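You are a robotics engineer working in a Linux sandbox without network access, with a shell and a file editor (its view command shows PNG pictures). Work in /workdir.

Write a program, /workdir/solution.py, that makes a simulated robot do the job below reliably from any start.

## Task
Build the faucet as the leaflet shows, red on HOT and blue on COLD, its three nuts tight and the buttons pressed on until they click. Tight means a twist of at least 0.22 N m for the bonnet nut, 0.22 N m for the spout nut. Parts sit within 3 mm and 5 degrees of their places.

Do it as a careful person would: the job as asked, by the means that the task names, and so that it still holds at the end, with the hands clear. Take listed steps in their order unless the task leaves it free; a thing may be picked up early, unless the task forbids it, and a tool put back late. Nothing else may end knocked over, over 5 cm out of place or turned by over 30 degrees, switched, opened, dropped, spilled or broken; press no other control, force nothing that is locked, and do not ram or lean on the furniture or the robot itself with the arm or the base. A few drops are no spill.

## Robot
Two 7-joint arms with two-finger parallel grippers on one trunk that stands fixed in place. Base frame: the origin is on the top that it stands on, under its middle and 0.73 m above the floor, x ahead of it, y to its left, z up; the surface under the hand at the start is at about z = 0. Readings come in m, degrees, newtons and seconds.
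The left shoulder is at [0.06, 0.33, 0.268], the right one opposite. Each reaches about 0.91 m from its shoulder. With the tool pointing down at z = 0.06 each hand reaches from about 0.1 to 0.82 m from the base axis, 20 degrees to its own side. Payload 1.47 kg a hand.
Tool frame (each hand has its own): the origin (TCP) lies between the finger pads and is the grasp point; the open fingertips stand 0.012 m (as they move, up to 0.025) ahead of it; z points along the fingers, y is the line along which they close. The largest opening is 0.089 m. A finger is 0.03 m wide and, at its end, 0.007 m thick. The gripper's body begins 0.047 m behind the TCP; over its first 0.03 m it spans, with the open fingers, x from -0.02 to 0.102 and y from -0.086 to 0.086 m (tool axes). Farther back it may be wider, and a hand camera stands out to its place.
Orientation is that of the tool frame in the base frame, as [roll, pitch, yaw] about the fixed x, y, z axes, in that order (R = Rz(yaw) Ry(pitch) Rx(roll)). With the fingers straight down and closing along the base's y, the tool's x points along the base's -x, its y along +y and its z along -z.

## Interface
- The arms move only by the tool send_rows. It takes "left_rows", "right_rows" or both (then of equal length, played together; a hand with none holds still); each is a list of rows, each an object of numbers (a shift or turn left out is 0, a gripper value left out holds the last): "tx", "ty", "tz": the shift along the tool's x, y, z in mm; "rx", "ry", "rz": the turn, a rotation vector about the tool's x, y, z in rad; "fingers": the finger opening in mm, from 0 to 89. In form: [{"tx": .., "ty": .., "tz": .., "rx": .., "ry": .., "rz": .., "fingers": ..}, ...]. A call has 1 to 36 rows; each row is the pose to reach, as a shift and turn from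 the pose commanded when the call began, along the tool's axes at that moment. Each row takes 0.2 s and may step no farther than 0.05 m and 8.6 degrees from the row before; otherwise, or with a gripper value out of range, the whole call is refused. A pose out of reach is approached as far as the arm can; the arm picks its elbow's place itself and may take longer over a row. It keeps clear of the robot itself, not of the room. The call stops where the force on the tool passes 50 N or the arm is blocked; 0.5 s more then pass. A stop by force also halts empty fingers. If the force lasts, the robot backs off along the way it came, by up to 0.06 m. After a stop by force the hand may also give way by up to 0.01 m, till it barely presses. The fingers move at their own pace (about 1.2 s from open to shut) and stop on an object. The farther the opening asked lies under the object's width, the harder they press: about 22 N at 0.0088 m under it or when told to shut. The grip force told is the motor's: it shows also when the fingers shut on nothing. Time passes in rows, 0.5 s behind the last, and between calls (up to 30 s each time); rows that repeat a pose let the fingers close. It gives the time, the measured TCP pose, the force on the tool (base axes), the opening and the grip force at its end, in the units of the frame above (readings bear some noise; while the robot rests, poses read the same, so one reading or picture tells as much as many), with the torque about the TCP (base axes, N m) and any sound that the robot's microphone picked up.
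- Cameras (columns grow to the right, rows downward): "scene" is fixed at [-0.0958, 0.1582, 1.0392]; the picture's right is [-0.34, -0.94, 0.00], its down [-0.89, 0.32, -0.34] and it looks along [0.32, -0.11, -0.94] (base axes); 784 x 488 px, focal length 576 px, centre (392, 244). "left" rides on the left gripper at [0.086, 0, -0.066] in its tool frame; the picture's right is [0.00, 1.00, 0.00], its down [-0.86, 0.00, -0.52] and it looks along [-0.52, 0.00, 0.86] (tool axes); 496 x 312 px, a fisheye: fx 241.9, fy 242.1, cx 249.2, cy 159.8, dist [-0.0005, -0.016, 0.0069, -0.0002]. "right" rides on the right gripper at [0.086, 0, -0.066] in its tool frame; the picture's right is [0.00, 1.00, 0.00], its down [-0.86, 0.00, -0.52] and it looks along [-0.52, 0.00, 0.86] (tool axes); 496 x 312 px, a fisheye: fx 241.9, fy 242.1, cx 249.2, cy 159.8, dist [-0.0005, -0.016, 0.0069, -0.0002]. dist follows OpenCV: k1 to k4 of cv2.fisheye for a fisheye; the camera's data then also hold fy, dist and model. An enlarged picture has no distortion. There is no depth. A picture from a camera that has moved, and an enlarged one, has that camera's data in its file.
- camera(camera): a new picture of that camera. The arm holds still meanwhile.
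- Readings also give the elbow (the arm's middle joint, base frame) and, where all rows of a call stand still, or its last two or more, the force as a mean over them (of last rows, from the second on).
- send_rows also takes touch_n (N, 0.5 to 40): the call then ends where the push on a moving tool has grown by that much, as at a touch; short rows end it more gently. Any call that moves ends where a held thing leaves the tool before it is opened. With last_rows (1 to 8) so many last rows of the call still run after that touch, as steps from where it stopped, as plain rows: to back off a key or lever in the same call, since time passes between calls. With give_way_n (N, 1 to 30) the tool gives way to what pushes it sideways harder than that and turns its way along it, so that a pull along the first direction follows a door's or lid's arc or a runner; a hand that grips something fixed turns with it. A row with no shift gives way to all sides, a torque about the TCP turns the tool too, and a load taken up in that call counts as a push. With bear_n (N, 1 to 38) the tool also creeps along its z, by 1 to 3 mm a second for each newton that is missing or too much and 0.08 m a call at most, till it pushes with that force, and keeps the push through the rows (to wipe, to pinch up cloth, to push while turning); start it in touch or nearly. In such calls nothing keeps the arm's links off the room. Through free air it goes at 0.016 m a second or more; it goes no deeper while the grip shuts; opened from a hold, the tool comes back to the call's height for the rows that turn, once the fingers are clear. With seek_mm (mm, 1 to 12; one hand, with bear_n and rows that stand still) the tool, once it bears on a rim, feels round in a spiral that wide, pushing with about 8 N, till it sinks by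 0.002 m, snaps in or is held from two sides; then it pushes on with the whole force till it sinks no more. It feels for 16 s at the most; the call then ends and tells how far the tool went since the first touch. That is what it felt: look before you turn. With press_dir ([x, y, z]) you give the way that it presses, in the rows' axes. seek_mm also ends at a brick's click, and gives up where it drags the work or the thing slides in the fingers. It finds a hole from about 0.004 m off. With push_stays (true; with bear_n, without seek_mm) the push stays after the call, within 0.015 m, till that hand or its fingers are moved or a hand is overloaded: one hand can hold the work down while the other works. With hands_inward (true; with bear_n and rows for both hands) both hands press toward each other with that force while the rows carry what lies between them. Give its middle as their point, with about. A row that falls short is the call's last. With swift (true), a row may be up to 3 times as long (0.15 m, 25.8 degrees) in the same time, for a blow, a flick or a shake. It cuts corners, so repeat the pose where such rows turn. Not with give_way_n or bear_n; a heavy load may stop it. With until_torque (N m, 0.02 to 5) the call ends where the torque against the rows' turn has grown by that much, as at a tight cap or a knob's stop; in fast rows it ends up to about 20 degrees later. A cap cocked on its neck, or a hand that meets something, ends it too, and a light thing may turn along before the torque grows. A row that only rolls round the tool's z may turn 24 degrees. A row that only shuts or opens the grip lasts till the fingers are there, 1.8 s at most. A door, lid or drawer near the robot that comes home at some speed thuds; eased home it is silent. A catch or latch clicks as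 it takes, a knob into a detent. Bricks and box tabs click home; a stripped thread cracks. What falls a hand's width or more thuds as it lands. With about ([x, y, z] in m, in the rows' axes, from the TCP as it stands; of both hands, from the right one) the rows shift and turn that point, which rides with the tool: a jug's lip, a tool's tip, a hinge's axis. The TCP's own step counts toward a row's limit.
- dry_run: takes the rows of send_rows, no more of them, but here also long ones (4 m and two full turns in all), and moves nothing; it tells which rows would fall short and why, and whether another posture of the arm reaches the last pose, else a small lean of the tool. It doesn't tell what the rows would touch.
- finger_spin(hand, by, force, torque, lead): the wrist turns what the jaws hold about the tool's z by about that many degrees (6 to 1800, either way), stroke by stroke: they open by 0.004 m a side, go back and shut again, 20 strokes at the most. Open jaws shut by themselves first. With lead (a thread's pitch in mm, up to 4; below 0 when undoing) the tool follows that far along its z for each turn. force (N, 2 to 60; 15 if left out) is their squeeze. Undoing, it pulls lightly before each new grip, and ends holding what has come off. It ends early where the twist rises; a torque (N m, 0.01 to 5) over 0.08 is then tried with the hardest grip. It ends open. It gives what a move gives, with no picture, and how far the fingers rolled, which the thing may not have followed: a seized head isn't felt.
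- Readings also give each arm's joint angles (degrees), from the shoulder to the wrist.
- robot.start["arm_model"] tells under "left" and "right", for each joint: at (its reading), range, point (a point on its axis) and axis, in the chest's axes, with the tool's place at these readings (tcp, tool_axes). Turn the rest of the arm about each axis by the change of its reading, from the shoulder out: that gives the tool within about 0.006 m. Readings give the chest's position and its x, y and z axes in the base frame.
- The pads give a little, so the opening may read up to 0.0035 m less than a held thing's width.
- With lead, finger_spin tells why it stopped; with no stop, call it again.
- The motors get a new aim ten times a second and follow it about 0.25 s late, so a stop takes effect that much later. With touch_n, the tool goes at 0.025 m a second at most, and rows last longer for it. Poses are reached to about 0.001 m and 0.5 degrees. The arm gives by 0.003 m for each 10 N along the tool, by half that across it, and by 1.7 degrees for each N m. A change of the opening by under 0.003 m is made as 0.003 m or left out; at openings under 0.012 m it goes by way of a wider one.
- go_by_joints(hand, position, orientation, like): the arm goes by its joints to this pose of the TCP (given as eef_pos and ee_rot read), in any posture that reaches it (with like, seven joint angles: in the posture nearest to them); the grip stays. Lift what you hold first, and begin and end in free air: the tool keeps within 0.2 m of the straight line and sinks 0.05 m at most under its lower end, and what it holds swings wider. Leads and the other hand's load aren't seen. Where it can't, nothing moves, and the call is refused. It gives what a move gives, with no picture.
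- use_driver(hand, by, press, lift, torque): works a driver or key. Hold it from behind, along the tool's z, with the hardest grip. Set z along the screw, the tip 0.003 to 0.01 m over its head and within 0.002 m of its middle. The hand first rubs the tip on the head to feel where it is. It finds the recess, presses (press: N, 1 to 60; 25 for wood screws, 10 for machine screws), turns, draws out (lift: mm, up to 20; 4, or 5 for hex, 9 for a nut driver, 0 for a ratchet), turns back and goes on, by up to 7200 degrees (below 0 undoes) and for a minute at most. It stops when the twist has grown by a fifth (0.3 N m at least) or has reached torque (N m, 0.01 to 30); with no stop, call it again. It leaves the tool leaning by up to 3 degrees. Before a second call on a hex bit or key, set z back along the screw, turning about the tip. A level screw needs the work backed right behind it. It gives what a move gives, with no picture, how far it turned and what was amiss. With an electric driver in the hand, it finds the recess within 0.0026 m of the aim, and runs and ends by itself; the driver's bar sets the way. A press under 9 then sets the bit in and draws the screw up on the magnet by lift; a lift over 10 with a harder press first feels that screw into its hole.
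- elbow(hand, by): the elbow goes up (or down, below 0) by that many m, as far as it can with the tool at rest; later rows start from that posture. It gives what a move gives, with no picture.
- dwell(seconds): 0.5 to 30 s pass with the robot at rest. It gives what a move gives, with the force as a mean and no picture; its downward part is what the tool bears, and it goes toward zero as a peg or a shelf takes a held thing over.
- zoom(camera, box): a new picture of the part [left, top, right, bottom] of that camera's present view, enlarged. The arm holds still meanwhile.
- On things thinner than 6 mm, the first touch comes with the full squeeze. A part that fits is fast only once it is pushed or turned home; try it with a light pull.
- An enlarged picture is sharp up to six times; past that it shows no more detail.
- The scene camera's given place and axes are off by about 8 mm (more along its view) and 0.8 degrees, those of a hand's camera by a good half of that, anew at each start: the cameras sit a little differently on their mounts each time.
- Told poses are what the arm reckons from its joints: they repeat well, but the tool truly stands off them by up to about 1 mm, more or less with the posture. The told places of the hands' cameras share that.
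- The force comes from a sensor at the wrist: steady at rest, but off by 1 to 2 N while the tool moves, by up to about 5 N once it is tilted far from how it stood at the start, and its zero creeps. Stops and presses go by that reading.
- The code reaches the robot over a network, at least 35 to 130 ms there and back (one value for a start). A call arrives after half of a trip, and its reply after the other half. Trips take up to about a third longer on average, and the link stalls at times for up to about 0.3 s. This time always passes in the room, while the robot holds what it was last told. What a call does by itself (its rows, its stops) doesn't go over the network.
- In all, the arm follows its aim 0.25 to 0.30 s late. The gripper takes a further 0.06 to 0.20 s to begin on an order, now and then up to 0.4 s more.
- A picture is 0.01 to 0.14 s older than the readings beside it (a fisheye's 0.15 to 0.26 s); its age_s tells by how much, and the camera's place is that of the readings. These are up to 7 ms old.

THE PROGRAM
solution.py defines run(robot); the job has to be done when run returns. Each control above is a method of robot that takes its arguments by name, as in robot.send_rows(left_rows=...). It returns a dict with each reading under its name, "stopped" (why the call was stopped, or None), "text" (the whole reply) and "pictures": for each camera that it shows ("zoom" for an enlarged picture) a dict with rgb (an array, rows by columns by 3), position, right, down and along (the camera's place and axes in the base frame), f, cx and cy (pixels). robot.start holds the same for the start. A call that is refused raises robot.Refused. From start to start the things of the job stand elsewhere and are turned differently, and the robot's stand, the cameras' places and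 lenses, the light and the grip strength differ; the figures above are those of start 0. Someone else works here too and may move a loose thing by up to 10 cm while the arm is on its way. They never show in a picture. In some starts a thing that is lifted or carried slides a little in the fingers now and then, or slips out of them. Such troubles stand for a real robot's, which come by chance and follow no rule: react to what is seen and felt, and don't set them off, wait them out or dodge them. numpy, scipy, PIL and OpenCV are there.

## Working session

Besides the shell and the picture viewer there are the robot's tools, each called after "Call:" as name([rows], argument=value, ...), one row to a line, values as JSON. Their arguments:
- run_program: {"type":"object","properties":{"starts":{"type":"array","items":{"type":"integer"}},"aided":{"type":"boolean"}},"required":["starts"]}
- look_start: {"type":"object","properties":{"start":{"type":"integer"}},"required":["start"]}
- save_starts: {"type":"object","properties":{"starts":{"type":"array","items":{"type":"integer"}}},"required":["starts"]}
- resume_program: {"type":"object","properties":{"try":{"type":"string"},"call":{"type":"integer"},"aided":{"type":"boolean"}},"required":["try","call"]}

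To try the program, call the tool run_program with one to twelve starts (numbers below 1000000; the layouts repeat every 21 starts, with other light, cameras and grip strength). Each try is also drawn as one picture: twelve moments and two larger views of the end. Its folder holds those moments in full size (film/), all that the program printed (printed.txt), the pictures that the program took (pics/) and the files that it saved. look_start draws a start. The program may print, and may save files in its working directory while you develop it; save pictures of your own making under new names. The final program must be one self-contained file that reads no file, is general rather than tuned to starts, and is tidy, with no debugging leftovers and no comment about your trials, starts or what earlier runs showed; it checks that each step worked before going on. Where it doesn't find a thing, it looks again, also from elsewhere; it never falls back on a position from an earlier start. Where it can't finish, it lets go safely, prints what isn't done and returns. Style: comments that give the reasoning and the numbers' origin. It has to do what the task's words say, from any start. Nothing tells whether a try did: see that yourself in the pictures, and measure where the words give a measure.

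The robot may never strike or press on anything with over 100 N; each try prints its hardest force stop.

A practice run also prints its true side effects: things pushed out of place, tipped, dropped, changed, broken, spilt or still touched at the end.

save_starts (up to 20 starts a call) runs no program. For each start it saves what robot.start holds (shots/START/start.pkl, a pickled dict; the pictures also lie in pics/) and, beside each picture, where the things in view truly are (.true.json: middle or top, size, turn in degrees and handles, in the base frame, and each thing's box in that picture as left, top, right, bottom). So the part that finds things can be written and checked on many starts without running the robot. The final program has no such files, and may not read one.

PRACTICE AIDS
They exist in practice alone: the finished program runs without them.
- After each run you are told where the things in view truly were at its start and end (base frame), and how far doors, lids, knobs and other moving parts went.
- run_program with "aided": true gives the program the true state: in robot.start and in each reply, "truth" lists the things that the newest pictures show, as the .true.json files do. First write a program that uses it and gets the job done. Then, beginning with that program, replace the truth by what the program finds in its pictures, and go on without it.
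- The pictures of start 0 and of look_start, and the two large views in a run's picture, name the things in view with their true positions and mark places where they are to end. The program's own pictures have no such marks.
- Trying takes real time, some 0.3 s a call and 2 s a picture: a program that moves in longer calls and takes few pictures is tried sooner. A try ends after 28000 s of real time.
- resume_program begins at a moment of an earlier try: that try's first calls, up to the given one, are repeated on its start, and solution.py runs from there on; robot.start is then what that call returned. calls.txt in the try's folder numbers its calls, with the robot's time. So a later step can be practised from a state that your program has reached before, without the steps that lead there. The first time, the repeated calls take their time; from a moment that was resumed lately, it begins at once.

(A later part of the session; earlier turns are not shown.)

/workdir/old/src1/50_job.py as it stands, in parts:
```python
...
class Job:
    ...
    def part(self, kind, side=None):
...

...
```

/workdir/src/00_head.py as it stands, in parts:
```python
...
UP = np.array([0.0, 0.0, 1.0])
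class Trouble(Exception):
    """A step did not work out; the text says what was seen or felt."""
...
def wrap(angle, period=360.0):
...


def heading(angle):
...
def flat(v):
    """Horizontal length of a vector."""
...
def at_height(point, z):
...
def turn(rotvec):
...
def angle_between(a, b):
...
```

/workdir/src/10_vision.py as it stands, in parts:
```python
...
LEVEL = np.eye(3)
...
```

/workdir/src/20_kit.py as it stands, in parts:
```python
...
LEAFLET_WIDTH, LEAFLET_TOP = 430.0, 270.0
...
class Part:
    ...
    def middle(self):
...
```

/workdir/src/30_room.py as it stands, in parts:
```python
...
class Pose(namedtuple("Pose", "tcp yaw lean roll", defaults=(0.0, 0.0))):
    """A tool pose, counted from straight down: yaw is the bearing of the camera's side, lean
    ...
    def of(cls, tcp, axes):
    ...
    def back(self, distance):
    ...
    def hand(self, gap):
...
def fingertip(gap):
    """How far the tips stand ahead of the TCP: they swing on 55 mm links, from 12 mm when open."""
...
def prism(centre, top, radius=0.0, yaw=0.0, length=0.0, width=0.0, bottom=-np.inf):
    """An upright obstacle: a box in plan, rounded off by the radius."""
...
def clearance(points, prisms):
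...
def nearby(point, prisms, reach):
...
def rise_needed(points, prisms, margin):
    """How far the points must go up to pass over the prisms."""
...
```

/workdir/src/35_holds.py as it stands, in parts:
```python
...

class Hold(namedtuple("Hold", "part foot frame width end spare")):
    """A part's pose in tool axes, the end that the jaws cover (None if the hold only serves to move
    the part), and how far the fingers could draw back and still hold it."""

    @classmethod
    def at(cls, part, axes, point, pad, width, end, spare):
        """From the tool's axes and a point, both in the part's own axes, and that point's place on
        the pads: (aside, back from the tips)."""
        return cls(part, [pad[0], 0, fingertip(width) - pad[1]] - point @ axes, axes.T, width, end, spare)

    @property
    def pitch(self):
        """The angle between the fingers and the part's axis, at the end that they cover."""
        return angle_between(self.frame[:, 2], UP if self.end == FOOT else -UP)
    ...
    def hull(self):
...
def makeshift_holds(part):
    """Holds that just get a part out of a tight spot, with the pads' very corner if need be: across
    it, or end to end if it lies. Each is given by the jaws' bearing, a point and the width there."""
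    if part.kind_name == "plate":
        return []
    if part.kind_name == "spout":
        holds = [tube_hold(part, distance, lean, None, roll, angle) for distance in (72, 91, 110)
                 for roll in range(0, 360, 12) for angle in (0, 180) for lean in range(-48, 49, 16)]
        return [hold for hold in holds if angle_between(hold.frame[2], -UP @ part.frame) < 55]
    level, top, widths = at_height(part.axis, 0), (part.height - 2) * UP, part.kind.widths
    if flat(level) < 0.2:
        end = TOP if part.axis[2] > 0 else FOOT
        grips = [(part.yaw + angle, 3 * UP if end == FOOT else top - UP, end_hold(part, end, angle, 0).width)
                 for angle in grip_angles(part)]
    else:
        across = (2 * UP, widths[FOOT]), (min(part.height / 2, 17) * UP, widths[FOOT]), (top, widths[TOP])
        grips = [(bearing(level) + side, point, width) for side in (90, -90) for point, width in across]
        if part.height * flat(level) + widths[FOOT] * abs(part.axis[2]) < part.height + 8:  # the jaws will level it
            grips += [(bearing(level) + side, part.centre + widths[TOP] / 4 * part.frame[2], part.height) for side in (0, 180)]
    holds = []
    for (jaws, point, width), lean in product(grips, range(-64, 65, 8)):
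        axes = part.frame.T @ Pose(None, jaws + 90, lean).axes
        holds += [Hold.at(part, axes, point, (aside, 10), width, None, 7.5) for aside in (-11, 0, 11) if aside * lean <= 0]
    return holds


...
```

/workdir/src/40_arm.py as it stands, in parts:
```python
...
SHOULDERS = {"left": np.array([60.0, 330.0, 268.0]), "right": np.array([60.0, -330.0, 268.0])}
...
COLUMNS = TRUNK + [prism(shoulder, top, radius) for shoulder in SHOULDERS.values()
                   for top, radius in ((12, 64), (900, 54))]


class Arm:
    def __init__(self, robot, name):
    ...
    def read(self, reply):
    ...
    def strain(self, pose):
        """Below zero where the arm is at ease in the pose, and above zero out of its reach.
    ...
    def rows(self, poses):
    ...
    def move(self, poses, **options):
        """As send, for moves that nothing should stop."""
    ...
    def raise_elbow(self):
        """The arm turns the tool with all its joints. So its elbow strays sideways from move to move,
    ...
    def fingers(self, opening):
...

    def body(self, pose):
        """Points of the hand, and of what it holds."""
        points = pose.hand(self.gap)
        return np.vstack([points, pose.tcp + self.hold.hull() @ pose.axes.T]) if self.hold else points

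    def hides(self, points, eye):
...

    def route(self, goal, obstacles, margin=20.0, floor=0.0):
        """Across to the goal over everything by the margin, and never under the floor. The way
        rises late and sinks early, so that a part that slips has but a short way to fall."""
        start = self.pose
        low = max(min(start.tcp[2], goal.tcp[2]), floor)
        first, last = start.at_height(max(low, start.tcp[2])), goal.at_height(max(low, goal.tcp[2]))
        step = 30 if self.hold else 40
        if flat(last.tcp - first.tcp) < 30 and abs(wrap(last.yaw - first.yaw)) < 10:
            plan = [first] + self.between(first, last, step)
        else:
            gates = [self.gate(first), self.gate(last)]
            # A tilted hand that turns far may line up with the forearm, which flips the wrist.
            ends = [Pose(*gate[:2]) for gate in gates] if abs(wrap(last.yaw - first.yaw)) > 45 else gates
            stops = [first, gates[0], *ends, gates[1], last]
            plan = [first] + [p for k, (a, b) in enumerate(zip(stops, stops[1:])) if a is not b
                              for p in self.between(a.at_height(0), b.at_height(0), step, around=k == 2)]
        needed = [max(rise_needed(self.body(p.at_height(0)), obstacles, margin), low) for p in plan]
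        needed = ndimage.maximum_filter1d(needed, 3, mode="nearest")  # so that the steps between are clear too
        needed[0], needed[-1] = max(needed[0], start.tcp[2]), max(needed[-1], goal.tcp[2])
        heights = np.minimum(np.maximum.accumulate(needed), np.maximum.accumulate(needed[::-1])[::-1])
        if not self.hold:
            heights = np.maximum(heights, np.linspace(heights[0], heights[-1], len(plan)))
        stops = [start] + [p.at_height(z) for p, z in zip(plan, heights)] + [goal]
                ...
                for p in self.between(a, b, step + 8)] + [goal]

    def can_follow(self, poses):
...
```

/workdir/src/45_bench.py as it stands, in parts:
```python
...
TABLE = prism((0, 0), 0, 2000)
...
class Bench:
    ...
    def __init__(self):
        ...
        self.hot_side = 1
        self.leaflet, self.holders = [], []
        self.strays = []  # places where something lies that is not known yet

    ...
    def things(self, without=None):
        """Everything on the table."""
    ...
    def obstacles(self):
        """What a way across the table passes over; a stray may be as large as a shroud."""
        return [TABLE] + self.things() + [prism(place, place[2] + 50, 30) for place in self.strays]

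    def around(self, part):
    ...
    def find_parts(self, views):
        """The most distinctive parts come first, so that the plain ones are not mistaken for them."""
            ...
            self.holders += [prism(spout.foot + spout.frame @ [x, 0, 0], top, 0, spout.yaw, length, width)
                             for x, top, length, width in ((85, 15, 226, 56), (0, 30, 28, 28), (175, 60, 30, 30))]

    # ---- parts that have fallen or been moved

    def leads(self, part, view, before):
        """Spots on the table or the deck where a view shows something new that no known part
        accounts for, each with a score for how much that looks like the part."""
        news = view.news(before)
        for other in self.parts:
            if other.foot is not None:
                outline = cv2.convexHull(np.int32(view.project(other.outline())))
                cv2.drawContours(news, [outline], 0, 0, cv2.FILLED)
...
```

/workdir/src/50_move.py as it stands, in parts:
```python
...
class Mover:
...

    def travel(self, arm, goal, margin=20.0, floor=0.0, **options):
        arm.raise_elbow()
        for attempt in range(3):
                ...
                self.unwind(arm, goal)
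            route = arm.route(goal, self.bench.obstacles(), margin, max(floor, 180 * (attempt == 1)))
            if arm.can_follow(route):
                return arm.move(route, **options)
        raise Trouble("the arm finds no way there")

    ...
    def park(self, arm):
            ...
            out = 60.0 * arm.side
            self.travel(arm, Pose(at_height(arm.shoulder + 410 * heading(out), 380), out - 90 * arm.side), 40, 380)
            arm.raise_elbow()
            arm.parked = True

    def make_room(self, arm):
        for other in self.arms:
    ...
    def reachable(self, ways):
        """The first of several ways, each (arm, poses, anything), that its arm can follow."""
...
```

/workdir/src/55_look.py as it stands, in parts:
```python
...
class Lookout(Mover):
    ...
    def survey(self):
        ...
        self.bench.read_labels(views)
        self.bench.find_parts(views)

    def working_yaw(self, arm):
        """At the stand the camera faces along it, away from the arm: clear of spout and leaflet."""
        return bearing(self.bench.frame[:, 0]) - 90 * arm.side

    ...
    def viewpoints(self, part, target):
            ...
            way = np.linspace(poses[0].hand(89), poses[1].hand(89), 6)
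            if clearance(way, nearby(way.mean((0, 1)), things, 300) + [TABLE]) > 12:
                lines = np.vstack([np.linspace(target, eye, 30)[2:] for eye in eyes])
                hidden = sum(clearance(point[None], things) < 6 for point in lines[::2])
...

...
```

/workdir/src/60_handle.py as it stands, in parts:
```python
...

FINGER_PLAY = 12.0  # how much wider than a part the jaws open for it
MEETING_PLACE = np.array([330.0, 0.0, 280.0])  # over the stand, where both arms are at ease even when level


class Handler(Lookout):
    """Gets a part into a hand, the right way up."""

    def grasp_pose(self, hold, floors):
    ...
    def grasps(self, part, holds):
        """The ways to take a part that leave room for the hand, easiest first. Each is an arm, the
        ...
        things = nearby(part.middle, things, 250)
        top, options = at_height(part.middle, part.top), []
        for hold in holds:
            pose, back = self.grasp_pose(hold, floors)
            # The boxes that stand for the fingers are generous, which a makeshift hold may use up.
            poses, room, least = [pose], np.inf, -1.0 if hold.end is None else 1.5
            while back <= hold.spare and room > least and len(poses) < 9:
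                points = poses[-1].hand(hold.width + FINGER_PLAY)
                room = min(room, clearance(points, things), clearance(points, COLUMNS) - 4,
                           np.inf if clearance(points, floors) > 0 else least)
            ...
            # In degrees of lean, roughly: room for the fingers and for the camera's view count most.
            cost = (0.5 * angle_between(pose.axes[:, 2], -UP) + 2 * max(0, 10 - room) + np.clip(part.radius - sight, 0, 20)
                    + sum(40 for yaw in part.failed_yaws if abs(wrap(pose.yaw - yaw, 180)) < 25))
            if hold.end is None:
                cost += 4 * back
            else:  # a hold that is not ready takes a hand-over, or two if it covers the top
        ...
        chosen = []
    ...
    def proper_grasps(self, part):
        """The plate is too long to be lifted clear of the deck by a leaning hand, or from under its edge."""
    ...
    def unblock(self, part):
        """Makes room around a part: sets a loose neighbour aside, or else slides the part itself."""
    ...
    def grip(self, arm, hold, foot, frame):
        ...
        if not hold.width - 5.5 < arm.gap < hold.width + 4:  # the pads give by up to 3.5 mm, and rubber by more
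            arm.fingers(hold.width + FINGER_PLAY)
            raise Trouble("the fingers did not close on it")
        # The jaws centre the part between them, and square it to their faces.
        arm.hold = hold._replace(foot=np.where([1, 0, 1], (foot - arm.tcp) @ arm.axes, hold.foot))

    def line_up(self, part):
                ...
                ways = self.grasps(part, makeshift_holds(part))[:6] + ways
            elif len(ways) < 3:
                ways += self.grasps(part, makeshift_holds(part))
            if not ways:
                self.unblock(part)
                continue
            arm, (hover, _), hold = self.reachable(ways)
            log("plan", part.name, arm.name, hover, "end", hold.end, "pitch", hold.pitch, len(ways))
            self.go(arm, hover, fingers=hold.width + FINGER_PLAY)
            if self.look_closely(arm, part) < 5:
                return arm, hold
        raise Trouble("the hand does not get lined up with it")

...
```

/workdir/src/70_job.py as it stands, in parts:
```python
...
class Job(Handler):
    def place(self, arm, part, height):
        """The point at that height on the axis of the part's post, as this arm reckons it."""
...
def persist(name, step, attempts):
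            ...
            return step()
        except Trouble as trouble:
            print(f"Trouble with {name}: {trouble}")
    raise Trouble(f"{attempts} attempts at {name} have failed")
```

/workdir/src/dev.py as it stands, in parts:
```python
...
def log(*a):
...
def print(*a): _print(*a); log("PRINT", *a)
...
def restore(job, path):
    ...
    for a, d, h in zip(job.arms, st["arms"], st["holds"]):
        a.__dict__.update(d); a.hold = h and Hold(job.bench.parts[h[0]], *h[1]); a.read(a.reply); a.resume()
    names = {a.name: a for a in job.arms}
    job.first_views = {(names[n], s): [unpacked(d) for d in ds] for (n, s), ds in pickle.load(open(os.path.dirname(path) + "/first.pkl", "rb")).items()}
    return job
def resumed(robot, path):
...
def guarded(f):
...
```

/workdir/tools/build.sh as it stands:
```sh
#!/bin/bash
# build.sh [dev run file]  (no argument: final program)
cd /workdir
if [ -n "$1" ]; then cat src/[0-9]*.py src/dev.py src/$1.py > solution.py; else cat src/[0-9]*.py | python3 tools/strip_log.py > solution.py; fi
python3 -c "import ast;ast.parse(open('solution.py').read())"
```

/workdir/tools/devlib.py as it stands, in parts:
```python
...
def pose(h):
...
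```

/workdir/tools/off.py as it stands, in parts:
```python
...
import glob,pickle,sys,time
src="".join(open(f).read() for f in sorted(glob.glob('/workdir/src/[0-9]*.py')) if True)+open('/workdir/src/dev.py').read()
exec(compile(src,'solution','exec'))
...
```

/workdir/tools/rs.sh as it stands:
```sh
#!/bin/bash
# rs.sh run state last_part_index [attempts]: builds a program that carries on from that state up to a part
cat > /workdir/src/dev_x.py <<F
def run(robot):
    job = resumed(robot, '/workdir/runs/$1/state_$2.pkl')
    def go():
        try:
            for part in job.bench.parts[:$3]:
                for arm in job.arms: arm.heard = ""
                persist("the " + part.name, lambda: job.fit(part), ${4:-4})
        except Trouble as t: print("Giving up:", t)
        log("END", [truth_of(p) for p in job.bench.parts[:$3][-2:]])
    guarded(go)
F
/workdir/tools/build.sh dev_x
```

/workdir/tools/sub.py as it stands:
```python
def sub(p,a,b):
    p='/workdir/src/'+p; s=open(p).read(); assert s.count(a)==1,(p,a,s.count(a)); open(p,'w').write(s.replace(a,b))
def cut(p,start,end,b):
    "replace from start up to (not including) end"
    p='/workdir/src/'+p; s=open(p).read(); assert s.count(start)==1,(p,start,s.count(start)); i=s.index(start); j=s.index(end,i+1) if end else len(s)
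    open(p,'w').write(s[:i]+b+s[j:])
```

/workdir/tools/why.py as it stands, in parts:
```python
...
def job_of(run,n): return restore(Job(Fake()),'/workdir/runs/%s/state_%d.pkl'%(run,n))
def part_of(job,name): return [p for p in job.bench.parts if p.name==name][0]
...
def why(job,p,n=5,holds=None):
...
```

```bash
cd /workdir; cat > src/dev_x.py <<'E'
import re
def run(robot):
    job = resumed(robot, '/workdir/runs/045_start121/state_174.pkl')
    def go():
        left, right = job.arms
        out = heading(35.0)
        def pose_at(r, tilt, spin, z=30, side=0):
            axes = turn(np.radians(tilt) * heading(35 + side + 90)) @ Pose(None, 35 + side + spin).axes
            return Pose.of(at_height(right.shoulder + r * out, z), axes)
        def probe(arm, pose):
            route = arm.route(pose.back(100), [TABLE]) + [pose]
            keep = np.unique(np.linspace(0, len(route) - 1, min(len(route), 36)).round().astype(int))
            t = arm.robot.dry_run(**{arm.name + "_rows": arm.rows([route[k] for k in keep])})["text"]
            if "every row" in t: return "ok"
            m = re.search(r"row \d+: (.{0,40}?)[;,].*?short by ([\d.]+) m and ([\d.]+)", t)
            return ("body" if "body" in m.group(1) else m.group(1)[:14]) + "%d/%d" % (1000 * float(m.group(2)), float(m.group(3))) if m else t[:80]
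        job.go(right, Pose(np.array([300., -170, 200]), 35))
        for spin in (0, 50, 90, 130):
            for tilt in (40, 48, 56, 64):
                log("right spin", spin, "tilt", tilt, [probe(right, pose_at(r, tilt, spin)) for r in (70, 80, 90, 100)], "strain", right.strain(pose_at(80, tilt, spin)))
        job.go(left, Pose(np.array([300., -100, 200]), -90))
        for spin in (180, 130, 90):
            for tilt in (48, 64, 76):
                log("left spin", spin, "tilt", tilt, [probe(left, pose_at(r, tilt, spin, side=20)) for r in (80, 95, 110, 125)], "strain", left.strain(pose_at(80, tilt, spin, side=20)))
    guarded(go)
E
tools/build.sh dev_x
```

```text
(no output)
```

Call:
resume_program(try="045_start121", call=174, aided=true)

```text
start 121: the program ran to its end; ended at 283 s after 110 calls; force stops 0; side effects: none; picture: runs/048_start121/film.png
truly, at the start (base frame, m): cover plate middle [0.251, -0.031, 0.007], turned -85.0 degrees; valve seal middle [0.245, -0.246, 0.007], turned -124.0 degrees; hot cartridge middle [0.143, 0.008, 0.037], turned -73.0 degrees; valve shroud middle [0.304, -0.264, 0.025], turned -99.0 degrees; cross handle middle [0.465, 0.147, 0.008], turned -106.0 degrees; valve seal middle [0.13, -0.254, 0.007], turned -57.0 degrees; cold cartridge middle [0.114, 0.104, 0.037], turned -73.0 degrees; valve shroud middle [0.246, -0.366, 0.025], turned -93.0 degrees; cross handle middle [0.395, 0.268, 0.008], turned -67.0 degrees; spray diverter middle [0.128, 0.056, 0.022], turned -73.0 degrees; bearing ring middle [0.512, -0.349, 0.004], turned -79.0 degrees; swivel spout middle [0.278, 0.369, 0.056], turned -80.0 degrees; bonnet nut middle [0.321, 0.174, 0.009], turned -86.0 degrees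; hot button middle [0.433, -0.345, 0.006], turned -74.0 degrees; bonnet nut middle [0.217, 0.244, 0.009], turned -62.0 degrees; cold button middle [0.461, -0.18, 0.006], turned -64.0 degrees
truly, at the end (base frame, m): cover plate middle [0.361, -0.05, 0.07], turned -90.0 degrees; valve seal middle [0.359, 0.053, 0.08], turned -89.0 degrees; hot cartridge middle [0.143, 0.008, 0.037], turned -73.0 degrees; valve shroud middle [0.304, -0.264, 0.025], turned -99.0 degrees; cross handle middle [0.465, 0.147, 0.008], turned -106.0 degrees; valve seal middle [0.126, -0.285, 0.007], turned -52.0 degrees; cold cartridge middle [0.114, 0.104, 0.037], turned -73.0 degrees; valve shroud middle [0.246, -0.366, 0.025], turned -93.0 degrees; cross handle middle [0.395, 0.268, 0.008], turned -67.0 degrees; spray diverter middle [0.359, -0.05, 0.116], turned -49.0 degrees; bearing ring middle [0.512, -0.349, 0.004], turned -79.0 degrees; swivel spout middle [0.278, 0.369, 0.056], turned -80.0 degrees; bonnet nut middle [0.321, 0.174, 0.009], turned -86.0 degrees; hot button middle [0.433, -0.345, 0.006], turned -74.0 degrees; bonnet nut middle [0.217, 0.244, 0.009], turned -62.0 degrees; cold button middle [0.461, -0.18, 0.006], turned -64.0 degrees
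```

```bash
cd /workdir; grep -a "spin\|CRASH" runs/048_start121/log.txt | cut -c1-220
```

```text
[182 262s] right spin 0 tilt 40 (body63/0 body47/0 body31/0 body15/0) strain -8.55
[186 262s] right spin 0 tilt 48 (body56/0 body42/0 body28/0 body16/0) strain -41.32
[190 262s] right spin 0 tilt 56 (body50/0 body39/0 body27/0 body14/0) strain -73.06
[194 262s] right spin 0 tilt 64 (body46/0 body35/0 body24/0 body13/0) strain -103.62
[198 262s] right spin 50 tilt 40 (body61/0 body46/0 body29/0 ok) strain -8.55
[202 262s] right spin 50 tilt 48 (body55/0 body41/0 body27/0 body14/0) strain -41.32
[206 262s] right spin 50 tilt 56 (body48/0 body38/0 body25/0 body13/0) strain -73.06
[210 262s] right spin 50 tilt 64 (body46/0 body35/0 body24/0 body13/0) strain -103.62
[214 262s] right spin 90 tilt 40 (body51/0 body36/0 body21/0 ok) strain -8.55
[218 262s] right spin 90 tilt 48 (body47/0 body33/0 body19/0 ok) strain -41.32
[222 262s] right spin 90 tilt 56 (body44/0 body31/0 body19/0 body5/0) strain -72.00
[226 262s] right spin 90 tilt 64 (body42/0 body31/0 body18/0 body4/0) strain -72.00
[230 262s] right spin 130 tilt 40 (body57/0 body42/0 body26/0 ok) strain -8.55
[234 262s] right spin 130 tilt 48 (body52/0 body38/0 body25/0 body5/0) strain -32.00
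[238 262s] right spin 130 tilt 56 (body47/0 body34/0 body22/0 body11/0) strain -32.00
[242 262s] right spin 130 tilt 64 (body43/0 body32/0 body21/0 body10/0) strain -32.00
[252 280s] left spin 180 tilt 48 (body39/0 body20/0 ok ok) strain -15.17
[256 280s] left spin 180 tilt 64 (body33/0 body17/0 body3/0 ok) strain -53.43
[260 280s] left spin 180 tilt 76 (body30/0 body16/0 ok ok) strain -71.03
[264 280s] left spin 130 tilt 48 (body51/0 body31/0 body9/0 ok) strain -15.17
[268 280s] left spin 130 tilt 64 (body39/0 body22/0 body5/0 ok) strain -52.95
[272 280s] left spin 130 tilt 76 (body33/0 body17/0 ok ok) strain -51.09
[276 280s] left spin 90 tilt 48 (body53/0 body34/0 body14/0 ok) strain -15.17
[280 280s] left spin 90 tilt 64 (body41/0 body25/0 body9/0 ok) strain -12.95
[284 280s] left spin 90 tilt 76 (body34/0 body19/0 body5/0 ok) strain -11.09
```

```bash
cd /workdir; cat > src/dev_x.py <<'E'
import re
def run(robot):
    job = resumed(robot, '/workdir/runs/045_start121/state_174.pkl')
    def go():
        left, right = job.arms
        out = heading(35.0)
        def pose_at(r, tilt, spin, z=30, side=0):
            axes = turn(np.radians(tilt) * heading(35 + side + 90)) @ Pose(None, 35 + side + spin).axes
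            return Pose.of(at_height(right.shoulder + r * out, z), axes)
        def probe(arm, pose, **kw):
            route = arm.route(pose.back(100), [TABLE]) + [pose]
            keep = np.unique(np.linspace(0, len(route) - 1, min(len(route), 36)).round().astype(int))
            t = arm.robot.dry_run(**{arm.name + "_rows": [dict(r, **kw) for r in arm.rows([route[k] for k in keep])]})["text"]
            if "every row" in t: return "ok"
            m = re.search(r"row \d+: (.{0,40}?)[;,].*?short by ([\d.]+) m and ([\d.]+)", t)
            return ("body" if "body" in m.group(1) else m.group(1)[:14]) + " r=%d" % flat(pose.back(1000 * float(m.group(2))).tcp - right.shoulder) if m else t[:80]
        job.go(right, Pose(np.array([300., -170, 200]), 35), fingers=89)
        log("open, rows shut", probe(right, pose_at(60, 40, 0), fingers=0.0), probe(right, pose_at(60, 40, 0)))
        for gap in (31, 0):
            right.fingers(gap)
            for z in (30, 60):
                for spin in (0, 50, 90, 130):
                    log("right gap", gap, "z", z, "spin", spin, [probe(right, pose_at(60, tilt, spin, z)) for tilt in (24, 32, 40, 48, 56, 64)])
        job.go(left, Pose(np.array([300., -100, 200]), -90))
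        for gap in (31, 0):
            left.fingers(gap)
            for spin in (180, 130, 90):
                log("left gap", gap, "spin", spin, [probe(left, pose_at(60, tilt, spin, side=20)) for tilt in (40, 48, 64, 76)])
    guarded(go)
E
tools/build.sh dev_x
```

```text
(no output)
```

Call:
resume_program(try="045_start121", call=174, aided=true)

```text
start 121: the program ran to its end; ended at 291 s after 136 calls; force stops 0; side effects: none; picture: runs/049_start121/film.png
truly, at the start (base frame, m): cover plate middle [0.251, -0.031, 0.007], turned -85.0 degrees; valve seal middle [0.245, -0.246, 0.007], turned -124.0 degrees; hot cartridge middle [0.143, 0.008, 0.037], turned -73.0 degrees; valve shroud middle [0.304, -0.264, 0.025], turned -99.0 degrees; cross handle middle [0.465, 0.147, 0.008], turned -106.0 degrees; valve seal middle [0.13, -0.254, 0.007], turned -57.0 degrees; cold cartridge middle [0.114, 0.104, 0.037], turned -73.0 degrees; valve shroud middle [0.246, -0.366, 0.025], turned -93.0 degrees; cross handle middle [0.395, 0.268, 0.008], turned -67.0 degrees; spray diverter middle [0.128, 0.056, 0.022], turned -73.0 degrees; bearing ring middle [0.512, -0.349, 0.004], turned -79.0 degrees; swivel spout middle [0.278, 0.369, 0.056], turned -80.0 degrees; bonnet nut middle [0.321, 0.174, 0.009], turned -86.0 degrees; hot button middle [0.433, -0.345, 0.006], turned -74.0 degrees; bonnet nut middle [0.217, 0.244, 0.009], turned -62.0 degrees; cold button middle [0.461, -0.18, 0.006], turned -64.0 degrees
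truly, at the end (base frame, m): cover plate middle [0.361, -0.05, 0.07], turned -90.0 degrees; hot cartridge middle [0.143, 0.008, 0.037], turned -73.0 degrees; valve shroud middle [0.304, -0.264, 0.025], turned -99.0 degrees; valve seal middle [0.126, -0.285, 0.007], turned -52.0 degrees; cold cartridge middle [0.114, 0.104, 0.037], turned -73.0 degrees; valve shroud middle [0.246, -0.366, 0.025], turned -93.0 degrees; cross handle middle [0.395, 0.268, 0.008], turned -67.0 degrees; spray diverter middle [0.359, -0.05, 0.116], turned -49.0 degrees; bearing ring middle [0.512, -0.349, 0.004], turned -79.0 degrees; swivel spout middle [0.278, 0.369, 0.056], turned -80.0 degrees; bonnet nut middle [0.321, 0.174, 0.009], turned -86.0 degrees; hot button middle [0.433, -0.345, 0.006], turned -74.0 degrees; bonnet nut middle [0.217, 0.244, 0.009], turned -62.0 degrees; cartridge holder middle [0.128, 0.056, 0.01], turned -73.0 degrees; peat plug middle [0.24, -0.616, 0.036], turned -90.0 degrees; peat plug middle [0.24, -0.572, 0.036], turned -90.0 degrees
```

```bash
cd /workdir; grep -a "spin\|CRASH\|open" runs/049_start121/log.txt | cut -c1-220
```

```text
[180 262s] open, rows shut body r=92 body r=92
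[187 264s] right gap 31 z 30 spin 0 (body r=96 body r=106 body r=110 body r=111 body r=111 body r=111)
[193 264s] right gap 31 z 30 spin 50 (body r=101 body r=105 body r=114 body r=117 body r=117 body r=116)
[199 264s] right gap 31 z 30 spin 90 (body r=65 body r=105 body r=114 body r=115 body r=115 body r=114)
[205 264s] right gap 31 z 30 spin 130 (body r=61 body r=106 body r=114 body r=117 body r=118 body r=116)
[211 264s] right gap 31 z 60 spin 0 (body r=93 body r=96 body r=99 body r=105 body r=108 body r=111)
[217 264s] right gap 31 z 60 spin 50 (body r=101 body r=105 body r=105 body r=105 body r=108 body r=110)
[223 264s] right gap 31 z 60 spin 90 (body r=63 body r=103 body r=103 body r=103 body r=106 body r=111)
[229 264s] right gap 31 z 60 spin 130 (body r=61 body r=105 body r=106 body r=106 body r=108 body r=112)
[236 270s] right gap 0 z 30 spin 0 (body r=96 body r=106 body r=110 body r=111 body r=111 body r=111)
[242 270s] right gap 0 z 30 spin 50 (body r=96 body r=105 body r=108 body r=109 body r=110 body r=111)
[248 270s] right gap 0 z 30 spin 90 (body r=100 body r=101 body r=103 body r=103 body r=105 body r=107)
[254 270s] right gap 0 z 30 spin 130 (body r=95 body r=105 body r=106 body r=107 body r=108 body r=108)
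[260 270s] right gap 0 z 60 spin 0 (body r=93 body r=96 body r=99 body r=105 body r=108 body r=111)
[266 270s] right gap 0 z 60 spin 50 (body r=92 body r=94 body r=99 body r=105 body r=108 body r=111)
[272 270s] right gap 0 z 60 spin 90 (body r=100 body r=92 body r=99 body r=103 body r=105 body r=107)
[278 270s] right gap 0 z 60 spin 130 (body r=95 body r=92 body r=99 body r=103 body r=108 body r=108)
[289 288s] left gap 31 spin 180 (the arm would  r=80 body r=106 body r=107 body r=106)
[293 288s] left gap 31 spin 130 (body r=112 body r=114 body r=113 body r=110)
[297 288s] left gap 31 spin 90 (body r=111 body r=112 body r=111 body r=109)
[302 290s] left gap 0 spin 180 (the arm would  r=80 body r=108 body r=107 body r=106)
[306 290s] left gap 0 spin 130 (body r=104 body r=106 body r=106 body r=106)
[310 290s] left gap 0 spin 90 (body r=99 body r=100 body r=103 body r=104)
```

```bash
cd /workdir; ls runs/049_start121 runs/049_start121/film | head -30; python3 - <<'E'
import json,glob,collections
seen=collections.defaultdict(list)
for f in glob.glob('/workdir/shots/*/pics/*.true.json')+glob.glob('/workdir/shots/*/*.true.json'):
    d=json.load(open(f))
    for t in (d if isinstance(d,list) else d.get('things',[])):
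        seen[t['name']].append(t)
for n,L in seen.items():
    import numpy as np
    c=np.array([t['centre'] for t in L]); print(n,len(L),c.min(0),c.max(0),max(t['foot_top_z'][1] for t in L))
E
```

```text
runs/049_start121:
calls.txt
film
film.png
log.txt
printed.txt
solution.py

runs/049_start121/film:
00_254s.png
01_254s.png
02_268s.png
03_268s.png
04_268s.png
05_268s.png
06_287s.png
07_287s.png
08_287s.png
09_287s.png
10_291s.png
11_291s.png
cover plate 60 [ 0.157 -0.184  0.007] [0.251 0.063 0.007] 0.014
valve seal 120 [ 0.056 -0.393  0.007] [ 0.356 -0.081  0.007] 0.014
hot cartridge 60 [0.044 0.008 0.037] [0.257 0.249 0.037] 0.069
valve shroud 120 [ 0.119 -0.438  0.025] [ 0.44  -0.119  0.025] 0.05
cross handle 120 [0.274 0.059 0.008] [0.5   0.307 0.008] 0.016
cold cartridge 60 [0.077 0.104 0.037] [0.244 0.348 0.037] 0.069
spray diverter 60 [0.066 0.056 0.022] [0.251 0.298 0.022] 0.039
bearing ring 60 [ 0.38  -0.428  0.004] [ 0.581 -0.201  0.004] 0.008
swivel spout 60 [0.22  0.246 0.056] [0.427 0.459 0.056] 0.097
bonnet nut 120 [0.198 0.05  0.009] [0.325 0.347 0.009] 0.017
hot button 60 [ 0.277 -0.427  0.006] [ 0.516 -0.194  0.006] 0.012
cold button 60 [ 0.283 -0.333  0.006] [ 0.531 -0.101  0.006] 0.012
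```

```bash
cd /workdir; cat > /tmp/e1.py <<'E'
exec(open('tools/sub.py').read())
# --- surroundings
sub('45_bench.py','''        self.leaflet, self.holders = [], []
''','''        self.leaflet, self.holders, self.margins = [], [], []
''')
sub('45_bench.py','''        return [TABLE] + self.things() + [prism(place, place[2] + 50, 30) for place in self.strays]
''','''        return [TABLE] + self.things() + self.margins + [prism(place, place[2] + 50, 30) for place in self.strays]
''')
sub('45_bench.py','''                             for x, top, length, width in ((85, 15, 226, 56), (0, 30, 28, 28), (175, 60, 30, 30))]
''','''                             for x, top, length, width in ((85, 15, 226, 56), (0, 30, 28, 28), (175, 60, 30, 30))]

    def mark_margins(self):
        """Other people's things may stand to either side of the kit. They are not surveyed, so the table
        there counts as full: to the height of a flower pot, and of a leaflet in line with this one."""
        ys = [y for _, y, *_ in self.things()]
        self.margins = [prism((x + 500, y), top, 0, 0, 1000, 1000)
                        for edge, side in ((min(ys), -1), (max(ys), 1))
                        for x, gap, top in ((-300, 45, 80), (self.middle[0] + 200, 120, LEAFLET_TOP))
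                        for y in [edge + side * (gap + 500)]]
''')
sub('55_look.py','''        self.bench.find_parts(views)
''','''        self.bench.find_parts(views)
        self.bench.mark_margins()
        for view in views:
            view.fields.clear()
''')
sub('55_look.py','''            if clearance(way, nearby(way.mean((0, 1)), things, 300) + [TABLE]) > 12:
''','''            if clearance(way, nearby(way.mean((0, 1)), things, 300) + [TABLE] + self.bench.margins) > 12:
''')
# --- opening of the jaws as part of a hold
sub('35_holds.py','''

class Hold(namedtuple("Hold", "part foot frame width end spare")):
    """A part's pose in tool axes, the end that the jaws cover (None if the hold only serves to move
    the part), and how far the fingers could draw back and still hold it."""
''','''FINGER_PLAY = 12.0  # how much wider than a part the jaws open for it


class Hold(namedtuple("Hold", "part foot frame width end spare opening")):
    """A part's pose in tool axes, the end that the jaws cover (None if the hold only serves to move
    the part), how far the fingers could draw back and still hold it, and their gap on the way to it."""
''')
sub('35_holds.py','''        return cls(part, [pad[0], 0, fingertip(width) - pad[1]] - point @ axes, axes.T, width, end, spare)
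''','''        foot = [pad[0], 0, fingertip(width) - pad[1]] - point @ axes
        return cls(part, foot, axes.T, width, end, spare, width + FINGER_PLAY)
''')
sub('60_handle.py','''FINGER_PLAY = 12.0  # how much wider than a part the jaws open for it
''','')
sub('40_arm.py','''                   for top, radius in ((12, 64), (900, 54))]
''','''                   for top, radius in ((12, 64), (900, 54))]
# Near the table, the robot itself keeps the fingers another 30 mm from these columns.
KEEP_OUT = [prism(shoulder, 90, 84) for shoulder in SHOULDERS.values()]
''')
sub('60_handle.py','''        top, options = at_height(part.middle, part.top), []
        for hold in holds:
''','''        top, options = at_height(part.middle, part.top), []
        if nearby(part.middle, KEEP_OUT, 35):  # wide open, the fingers pass either side of that zone
            holds = holds + [hold._replace(opening=89) for hold in holds]
        for hold in holds:
''')
sub('60_handle.py','''                points = poses[-1].hand(hold.width + FINGER_PLAY)
''','''                points = poses[-1].hand(hold.opening)
''')
sub('60_handle.py','''                    + sum(40 for yaw in part.failed_yaws if abs(wrap(pose.yaw - yaw, 180)) < 25))
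''','''                    + sum(40 for yaw in part.failed_yaws if abs(wrap(pose.yaw - yaw, 180)) < 25)
                    + 10 * max(0, -clearance(pose.hand(hold.opening), KEEP_OUT)) + 0.1 * (hold.opening - hold.width))
''')
sub('60_handle.py','''            cost = (0.5 * angle_between(pose.axes[:, 2], -UP) + 2 * max(0, 10 - room) + np.clip(part.radius - sight, 0, 20)
''','''            cost = (0.5 * angle_between(pose.axes[:, 2], -UP) + 2 * max(0, 10 - room)
                    + np.clip(part.radius - sight, 0, 20) - 2 * min(0, clearance(pose.hand(89), self.bench.margins))
''')
sub('60_handle.py','''            arm.fingers(hold.width + FINGER_PLAY)
            raise Trouble("the fingers did not close on it")
''','''            arm.fingers(hold.opening)
            raise Trouble("the fingers did not close on it")
''')
sub('60_handle.py','''            if not ways:
                self.unblock(part)
                continue
            arm, (hover, _), hold = self.reachable(ways)
''','''            try:
                arm, (hover, _), hold = self.reachable(ways)
            except Trouble:
                self.unblock(part)
                continue
''')
sub('60_handle.py','''            self.go(arm, hover, fingers=hold.width + FINGER_PLAY)
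''','''            self.go(arm, hover, fingers=hold.opening)
''')
sub('50_move.py','''            self.travel(arm, Pose(at_height(arm.shoulder + 410 * heading(out), 380), out - 90 * arm.side), 40, 380)
            arm.raise_elbow()
''','''            self.travel(arm, Pose(at_height(arm.shoulder + 410 * heading(out), 380), out - 90 * arm.side), 40, 380)
            arm.raise_elbow()
            if not arm.hold and arm.gap < 80:  # a dry run judges by the present gap
                arm.fingers(89)
''')
sub('50_move.py','''    def travel(self, arm, goal, margin=20.0, floor=0.0, **options):
''','''    def travel(self, arm, goal, margin=20.0, floor=0.0, fingers=None):
''')
sub('50_move.py','''            route = arm.route(goal, self.bench.obstacles(), margin, max(floor, 180 * (attempt == 1)))
            if arm.can_follow(route):
                return arm.move(route, **options)
''','''            route = arm.route(goal, self.bench.obstacles(), margin, max(floor, 180 * (attempt == 1)), fingers)
            if arm.can_follow(route):
                return arm.move(route, fingers=fingers)
''')
sub('40_arm.py','''    def body(self, pose):
        """Points of the hand, and of what it holds."""
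        points = pose.hand(self.gap)
        return np.vstack([points, pose.tcp + self.hold.hull() @ pose.axes.T]) if self.hold else points
''','''    def body(self, pose, fingers=None):
        """Points of the hand and of what it holds, or of the hand as its fingers go to another gap."""
        points = pose.hand(self.gap)
        if self.hold:
            return np.vstack([points, pose.tcp + self.hold.hull() @ pose.axes.T])
        return points if fingers is None else np.vstack([points, pose.hand(fingers)])
''')
sub('40_arm.py','''    def route(self, goal, obstacles, margin=20.0, floor=0.0):
''','''    def route(self, goal, obstacles, margin=20.0, floor=0.0, fingers=None):
''')
sub('40_arm.py','''        needed = [max(rise_needed(self.body(p.at_height(0)), obstacles, margin), low) for p in plan]
''','''        needed = [max(rise_needed(self.body(p.at_height(0), fingers), obstacles, margin), low) for p in plan]
''')
sub('70_job.py','''        except Trouble as trouble:
            print(f"Trouble with {name}: {trouble}")
''','''        except (Trouble, ValueError, cv2.error) as trouble:  # the last two come of a picture that shows nothing
            log(*(["dry ok"] if isinstance(trouble, Trouble) else ["CRASH", __import__("traceback").format_exc()]))
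            print(f"Trouble with {name}: {trouble}")
''')
E
python3 /tmp/e1.py; cat > /tmp/t.py <<'E'
exec(open('/workdir/tools/why.py').read())
job=job_of('045_start121',200); job.bench.margins=[]; p=part_of(job,'cold seal')
p.foot=np.array([126,-284,0.]); p.frame=LEVEL; job.bench.mark_margins(); log(job.bench.margins)
for r in (74,77,80,85,90,95,100,110,120):
    p.foot=at_height(SHOULDERS['right']+r*heading(35.),0); t=time.time()
    W=job.proper_grasps(p); M=job.grasps(p,makeshift_holds(p))
    log('r',r,len(W),len(M),time.time()-t)
    for a,(hv,po),h in W[:2]+M[:3]: log('   ',a.name,po,flat(po.tcp-SHOULDERS['right']),h.end,h.opening,clearance(po.hand(h.opening),KEEP_OUT),a.strain(po))
E
python3 /tmp/t.py
```

```text
((200 -910.27 80 -inf 0 1.00 0.00 500.00 500.00) (1061.56 -985.27 270.00 -inf 0 1.00 0.00 500.00 500.00) (200 929.34 80 -inf 0 1.00 0.00 500.00 500.00) (1061.56 1004.34 270.00 -inf 0 1.00 0.00 500.00 500.00))
r 74 1 2 0.98
    right ([ 129.2 -282.6   34.5] 30.00 -40.00 0.00) 83.91 0 89 -9.11 -12.34
    left ([ 128.1 -283.2   27.5] -150.00 64.00 -0.00) 82.63 None 89 -8.61 -12.01
    right ([ 122.3 -286.6   30.4] 30.00 -40.00 -0.00) 75.90 None 89 -15.90 -4.26
r 77 2 2 0.98
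    right ([ 131.7 -280.9   34.5] 30.00 -40.00 0.00) 86.91 0 89 -6.65 -15.33
    left ([ 131.7 -280.9   34.5] 30.00 -40.00 0.00) 86.91 0 89 -6.65 -0.51
    left ([ 130.6 -281.5   27.5] -150.00 64.00 -0.00) 85.63 None 89 -6.14 -11.93
    right ([ 124.7 -284.9   30.4] 30.00 -40.00 -0.00) 78.90 None 89 -13.55 -7.25
r 80 2 2 1.01
    right ([ 134.1 -279.1   34.5] 30.00 -40.00 0.00) 89.91 0 89 -4.15 -18.32
    left ([ 134.1 -279.1   34.5] 30.00 -40.00 0.00) 89.91 0 89 -4.15 -3.50
    left ([ 133.  -279.8   27.5] -150.00 64.00 -0.00) 88.63 None 89 -3.64 -11.85
    right ([ 127.2 -283.2   30.4] 30.00 -40.00 -0.00) 81.90 None 89 -11.14 -10.24
r 85 2 3 1.07
    right ([ 138.2 -276.3   34.5] 30.00 -40.00 0.00) 94.91 0 89 0.08 -23.31
    left ([ 138.2 -276.3   34.5] 30.00 -40.00 0.00) 94.91 0 89 0.08 -8.49
    left ([ 135.1 -278.1   28.5] -150.00 56.00 -0.00) 91.26 None 89 -2.40 -16.99
    right ([ 131.3 -280.3   30.4] 30.00 -40.00 -0.00) 86.90 None 89 -7.04 -15.23
    left ([ 131.3 -280.3   30.4] 30.00 -40.00 -0.00) 86.90 None 89 -7.04 -0.47
r 90 4 4 1.14
    right ([ 142.3 -273.4   34.5] 30.00 -40.00 0.00) 99.91 0 89 4.40 -28.30
    left ([ 142.3 -273.4   34.5] 30.00 -40.00 0.00) 99.91 0 89 4.40 -13.48
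    left ([ 139.2 -275.2   28.5] -150.00 56.00 -0.00) 96.26 None 89 1.88 -16.82
    right ([ 135.4 -277.4   30.4] 30.00 -40.00 -0.00) 91.90 None 89 -2.84 -20.23
    left ([ 135.4 -277.4   30.4] 30.00 -40.00 -0.00) 91.90 None 89 -2.84 -5.46
r 95 5 8 1.25
    right ([ 146.4 -270.5   34.5] 30.00 -40.00 0.00) 104.90 0 89 8.78 -33.29
    left ([ 146.4 -270.5   34.5] 30.00 -40.00 0.00) 104.90 0 89 8.78 -18.48
    right ([ 139.5 -274.6   30.4] 30.00 -40.00 -0.00) 96.90 None 89 1.45 -25.22
    left ([ 141.4 -273.5   29.5] -150.00 48.00 -0.00) 99.06 None 89 3.65 -23.44
    left ([ 139.5 -274.6   30.4] 30.00 -40.00 -0.00) 96.90 None 89 1.45 -10.45
r 100 6 8 1.37
    right ([ 147.5 -269.4   35.1] 30.00 -32.00 0.00) 106.44 0 89 10.11 -1.48
    left ([ 150.5 -267.7   34.5] 30.00 -40.00 0.00) 109.90 0 89 13.23 -23.47
    right ([ 143.6 -271.7   30.4] 30.00 -40.00 -0.00) 101.90 None 89 5.81 -30.21
    left ([ 145.4 -270.6   29.5] -150.00 48.00 -0.00) 104.06 None 89 8.04 -23.22
    left ([ 143.6 -271.7   30.4] 30.00 -40.00 -0.00) 101.90 None 89 5.81 -15.44
r 110 5 8 1.61
    right ([ 155.7 -263.7   35.1] 30.00 -32.00 0.00) 116.44 0 31.00 6.48 -11.42
    left ([ 155.7 -263.7   35.1] 30.00 -32.00 0.00) 116.44 0 31.00 6.48 -2.12
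    right ([ 151.8 -266.    30.4] 30.00 -40.00 -0.00) 111.90 None 31.00 0.39 -40.19
    left ([ 151.8 -266.    30.4] -150.00 40.00 0.00) 111.90 None 31.00 0.39 -25.43
    left ([ 151.8 -266.    30.4] 30.00 -40.00 -0.00) 111.90 None 31.00 0.39 -25.43
r 120 6 8 1.05
    right ([ 163.9 -257.9   35.1] 30.00 -32.00 0.00) 126.44 0 31.00 16.37 -21.37
    right ([ 160.  -254.9   35.1] 75.00 -32.00 -0.00) 125.02 0 31.00 6.88 -4.90
    right ([ 159.6 -259.8   30.4] 45.00 -40.00 0.00) 121.88 None 31.00 8.80 -49.32
    right ([ 158.3 -259.3   30.4] 90.00 -40.00 0.00) 121.11 None 31.00 2.15 -16.97
    left ([ 159.3 -259.5   30.4] -120.00 40.00 0.00) 121.73 None 31.00 4.01 -29.17
```

```bash
cd /workdir; cat > /tmp/e2.py <<'E'
exec(open('tools/sub.py').read())
sub('35_holds.py','''        holds += [Hold.at(part, axes, point, (aside, 10), width, None, 7.5) for aside in (-11, 0, 11) if aside * lean <= 0]
''','''        holds += [Hold.at(part, axes, point, (aside, 10), width, None, 9.5)
                  for aside in (-11, -4, 0, 4, 11) if aside * lean <= 0]
''')
sub('60_handle.py','''+ 10 * max(0, -clearance(pose.hand(hold.opening), KEEP_OUT))''','''- 20 * min(0, clearance(pose.hand(hold.opening), KEEP_OUT))''')
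E
python3 /tmp/e2.py; sed -i 's/for r in (74,77,80,85,90,95,100,110,120)/for r in (74,77,80,83)/' /tmp/t.py; python3 /tmp/t.py; grep -n "def restore" -A8 src/dev.py | head -3; python3 - <<'E'
import re
s=open('/workdir/src/dev.py').read()
s=s.replace('a.hold = h and Hold(job.bench.parts[h[0]], *h[1]);','a.hold = h and Hold(job.bench.parts[h[0]], *(h[1] + (h[1][2] + 12,))[:6]);')
s=s.replace('''    names = {a.name: a for a in job.arms}
''','''    names = {a.name: a for a in job.arms}
    if not job.bench.margins: job.bench.mark_margins()
''')
open('/workdir/src/dev.py','w').write(s)
E
tools/rs.sh 045_start121 174 4 4
```

```text
((200 -910.27 80 -inf 0 1.00 0.00 500.00 500.00) (1061.56 -985.27 270.00 -inf 0 1.00 0.00 500.00 500.00) (200 929.34 80 -inf 0 1.00 0.00 500.00 500.00) (1061.56 1004.34 270.00 -inf 0 1.00 0.00 500.00 500.00))
r 74 1 2 1.47
    right ([ 129.2 -282.6   34.5] 30.00 -40.00 0.00) 83.91 0 89 -9.11 -12.34
    left ([ 136.3 -278.5   28. ] -150.00 56.00 -0.00) 92.02 None 89 -1.22 -17.07
    right ([ 130.2 -282.    30.4] 30.00 -40.00 -0.00) 85.01 None 89 -8.15 -13.39
r 77 2 4 1.49
    right ([ 131.7 -280.9   34.5] 30.00 -40.00 0.00) 86.91 0 89 -6.65 -15.33
    left ([ 131.7 -280.9   34.5] 30.00 -40.00 0.00) 86.91 0 89 -6.65 -0.51
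    left ([ 138.7 -276.8   28. ] -150.00 56.00 -0.00) 95.01 None 89 1.33 -16.97
    right ([ 132.6 -280.3   30.4] 30.00 -40.00 -0.00) 88.01 None 89 -5.68 -16.38
    left ([ 132.6 -280.3   30.4] 30.00 -40.00 -0.00) 88.01 None 89 -5.68 -1.62
r 80 2 5 1.53
    right ([ 134.1 -279.1   34.5] 30.00 -40.00 0.00) 89.91 0 89 -4.15 -18.32
    left ([ 134.1 -279.1   34.5] 30.00 -40.00 0.00) 89.91 0 89 -4.15 -3.50
    left ([ 138.1 -276.8   29.5] -150.00 48.00 -0.00) 94.49 None 89 0.17 -23.79
    right ([ 135.1 -278.6   30.4] 30.00 -40.00 -0.00) 91.01 None 89 -3.17 -19.38
    left ([ 135.1 -278.6   30.4] 30.00 -40.00 -0.00) 91.01 None 89 -3.17 -4.61
r 83 2 5 1.57
    right ([ 136.6 -277.4   34.5] 30.00 -40.00 0.00) 92.91 0 89 -1.62 -21.32
    left ([ 136.6 -277.4   34.5] 30.00 -40.00 0.00) 92.91 0 89 -1.62 -6.50
    right ([ 137.6 -276.9   30.4] 30.00 -40.00 -0.00) 94.01 None 89 -0.63 -22.37
    left ([ 140.6 -275.1   29.5] -150.00 48.00 -0.00) 97.49 None 89 2.74 -23.65
    left ([ 137.6 -276.9   30.4] 30.00 -40.00 -0.00) 94.01 None 89 -0.63 -7.61
59:def restore(job, path):
60-    st = pickle.load(open(path, "rb")); job.bench.__dict__.update(st["bench"]); DEV["calls"] += st["calls"]
61-    for p, d in zip(job.bench.parts, st["parts"]): p.__dict__.update(d)
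```

```bash
cd /workdir; sed -i 's/elif len(ways) < 3:/elif len(ways) < 5:/' src/60_handle.py; tools/rs.sh 045_start121 174 4 4
```

```text
(no output)
```

Call:
resume_program(try="045_start121", call=174, aided=true)

```text
start 121: the program ran to its end; ended at 304 s after 64 calls; force stops 0; side effects: faucet seal1 is still touched; picture: runs/050_start121/film.png
truly, at the start (base frame, m): cover plate middle [0.251, -0.031, 0.007], turned -85.0 degrees; valve seal middle [0.245, -0.246, 0.007], turned -124.0 degrees; hot cartridge middle [0.143, 0.008, 0.037], turned -73.0 degrees; valve shroud middle [0.304, -0.264, 0.025], turned -99.0 degrees; cross handle middle [0.465, 0.147, 0.008], turned -106.0 degrees; valve seal middle [0.13, -0.254, 0.007], turned -57.0 degrees; cold cartridge middle [0.114, 0.104, 0.037], turned -73.0 degrees; valve shroud middle [0.246, -0.366, 0.025], turned -93.0 degrees; cross handle middle [0.395, 0.268, 0.008], turned -67.0 degrees; spray diverter middle [0.128, 0.056, 0.022], turned -73.0 degrees; bearing ring middle [0.512, -0.349, 0.004], turned -79.0 degrees; swivel spout middle [0.278, 0.369, 0.056], turned -80.0 degrees; bonnet nut middle [0.321, 0.174, 0.009], turned -86.0 degrees; hot button middle [0.433, -0.345, 0.006], turned -74.0 degrees; bonnet nut middle [0.217, 0.244, 0.009], turned -62.0 degrees; cold button middle [0.461, -0.18, 0.006], turned -64.0 degrees
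truly, at the end (base frame, m): cover plate middle [0.361, -0.05, 0.07], turned -90.0 degrees; valve seal middle [0.359, 0.053, 0.08], turned -89.0 degrees; hot cartridge middle [0.143, 0.008, 0.037], turned -73.0 degrees; cross handle middle [0.465, 0.147, 0.008], turned -106.0 degrees; valve seal middle [0.126, -0.285, 0.008], turned -53.0 degrees; cold cartridge middle [0.114, 0.104, 0.037], turned -73.0 degrees; valve shroud middle [0.246, -0.366, 0.025], turned -93.0 degrees; cross handle middle [0.395, 0.268, 0.008], turned -67.0 degrees; spray diverter middle [0.359, -0.05, 0.116], turned -49.0 degrees; bearing ring middle [0.512, -0.349, 0.004], turned -79.0 degrees; swivel spout middle [0.278, 0.369, 0.056], turned -80.0 degrees; bonnet nut middle [0.321, 0.174, 0.009], turned -86.0 degrees; hot button middle [0.433, -0.345, 0.006], turned -74.0 degrees; bonnet nut middle [0.217, 0.244, 0.009], turned -62.0 degrees; cold button middle [0.461, -0.18, 0.006], turned -64.0 degrees; spout nut middle [0.52, -0.221, 0.011], turned -117.0 degrees
Trouble with the cold seal: the arm fell short of its goal
Trouble with the cold seal: the arm cannot rise
Trouble with the cold seal: the arm cannot rise
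Trouble with the cold seal: the arm cannot rise
Giving up: 4 attempts at the cold seal have failed
```

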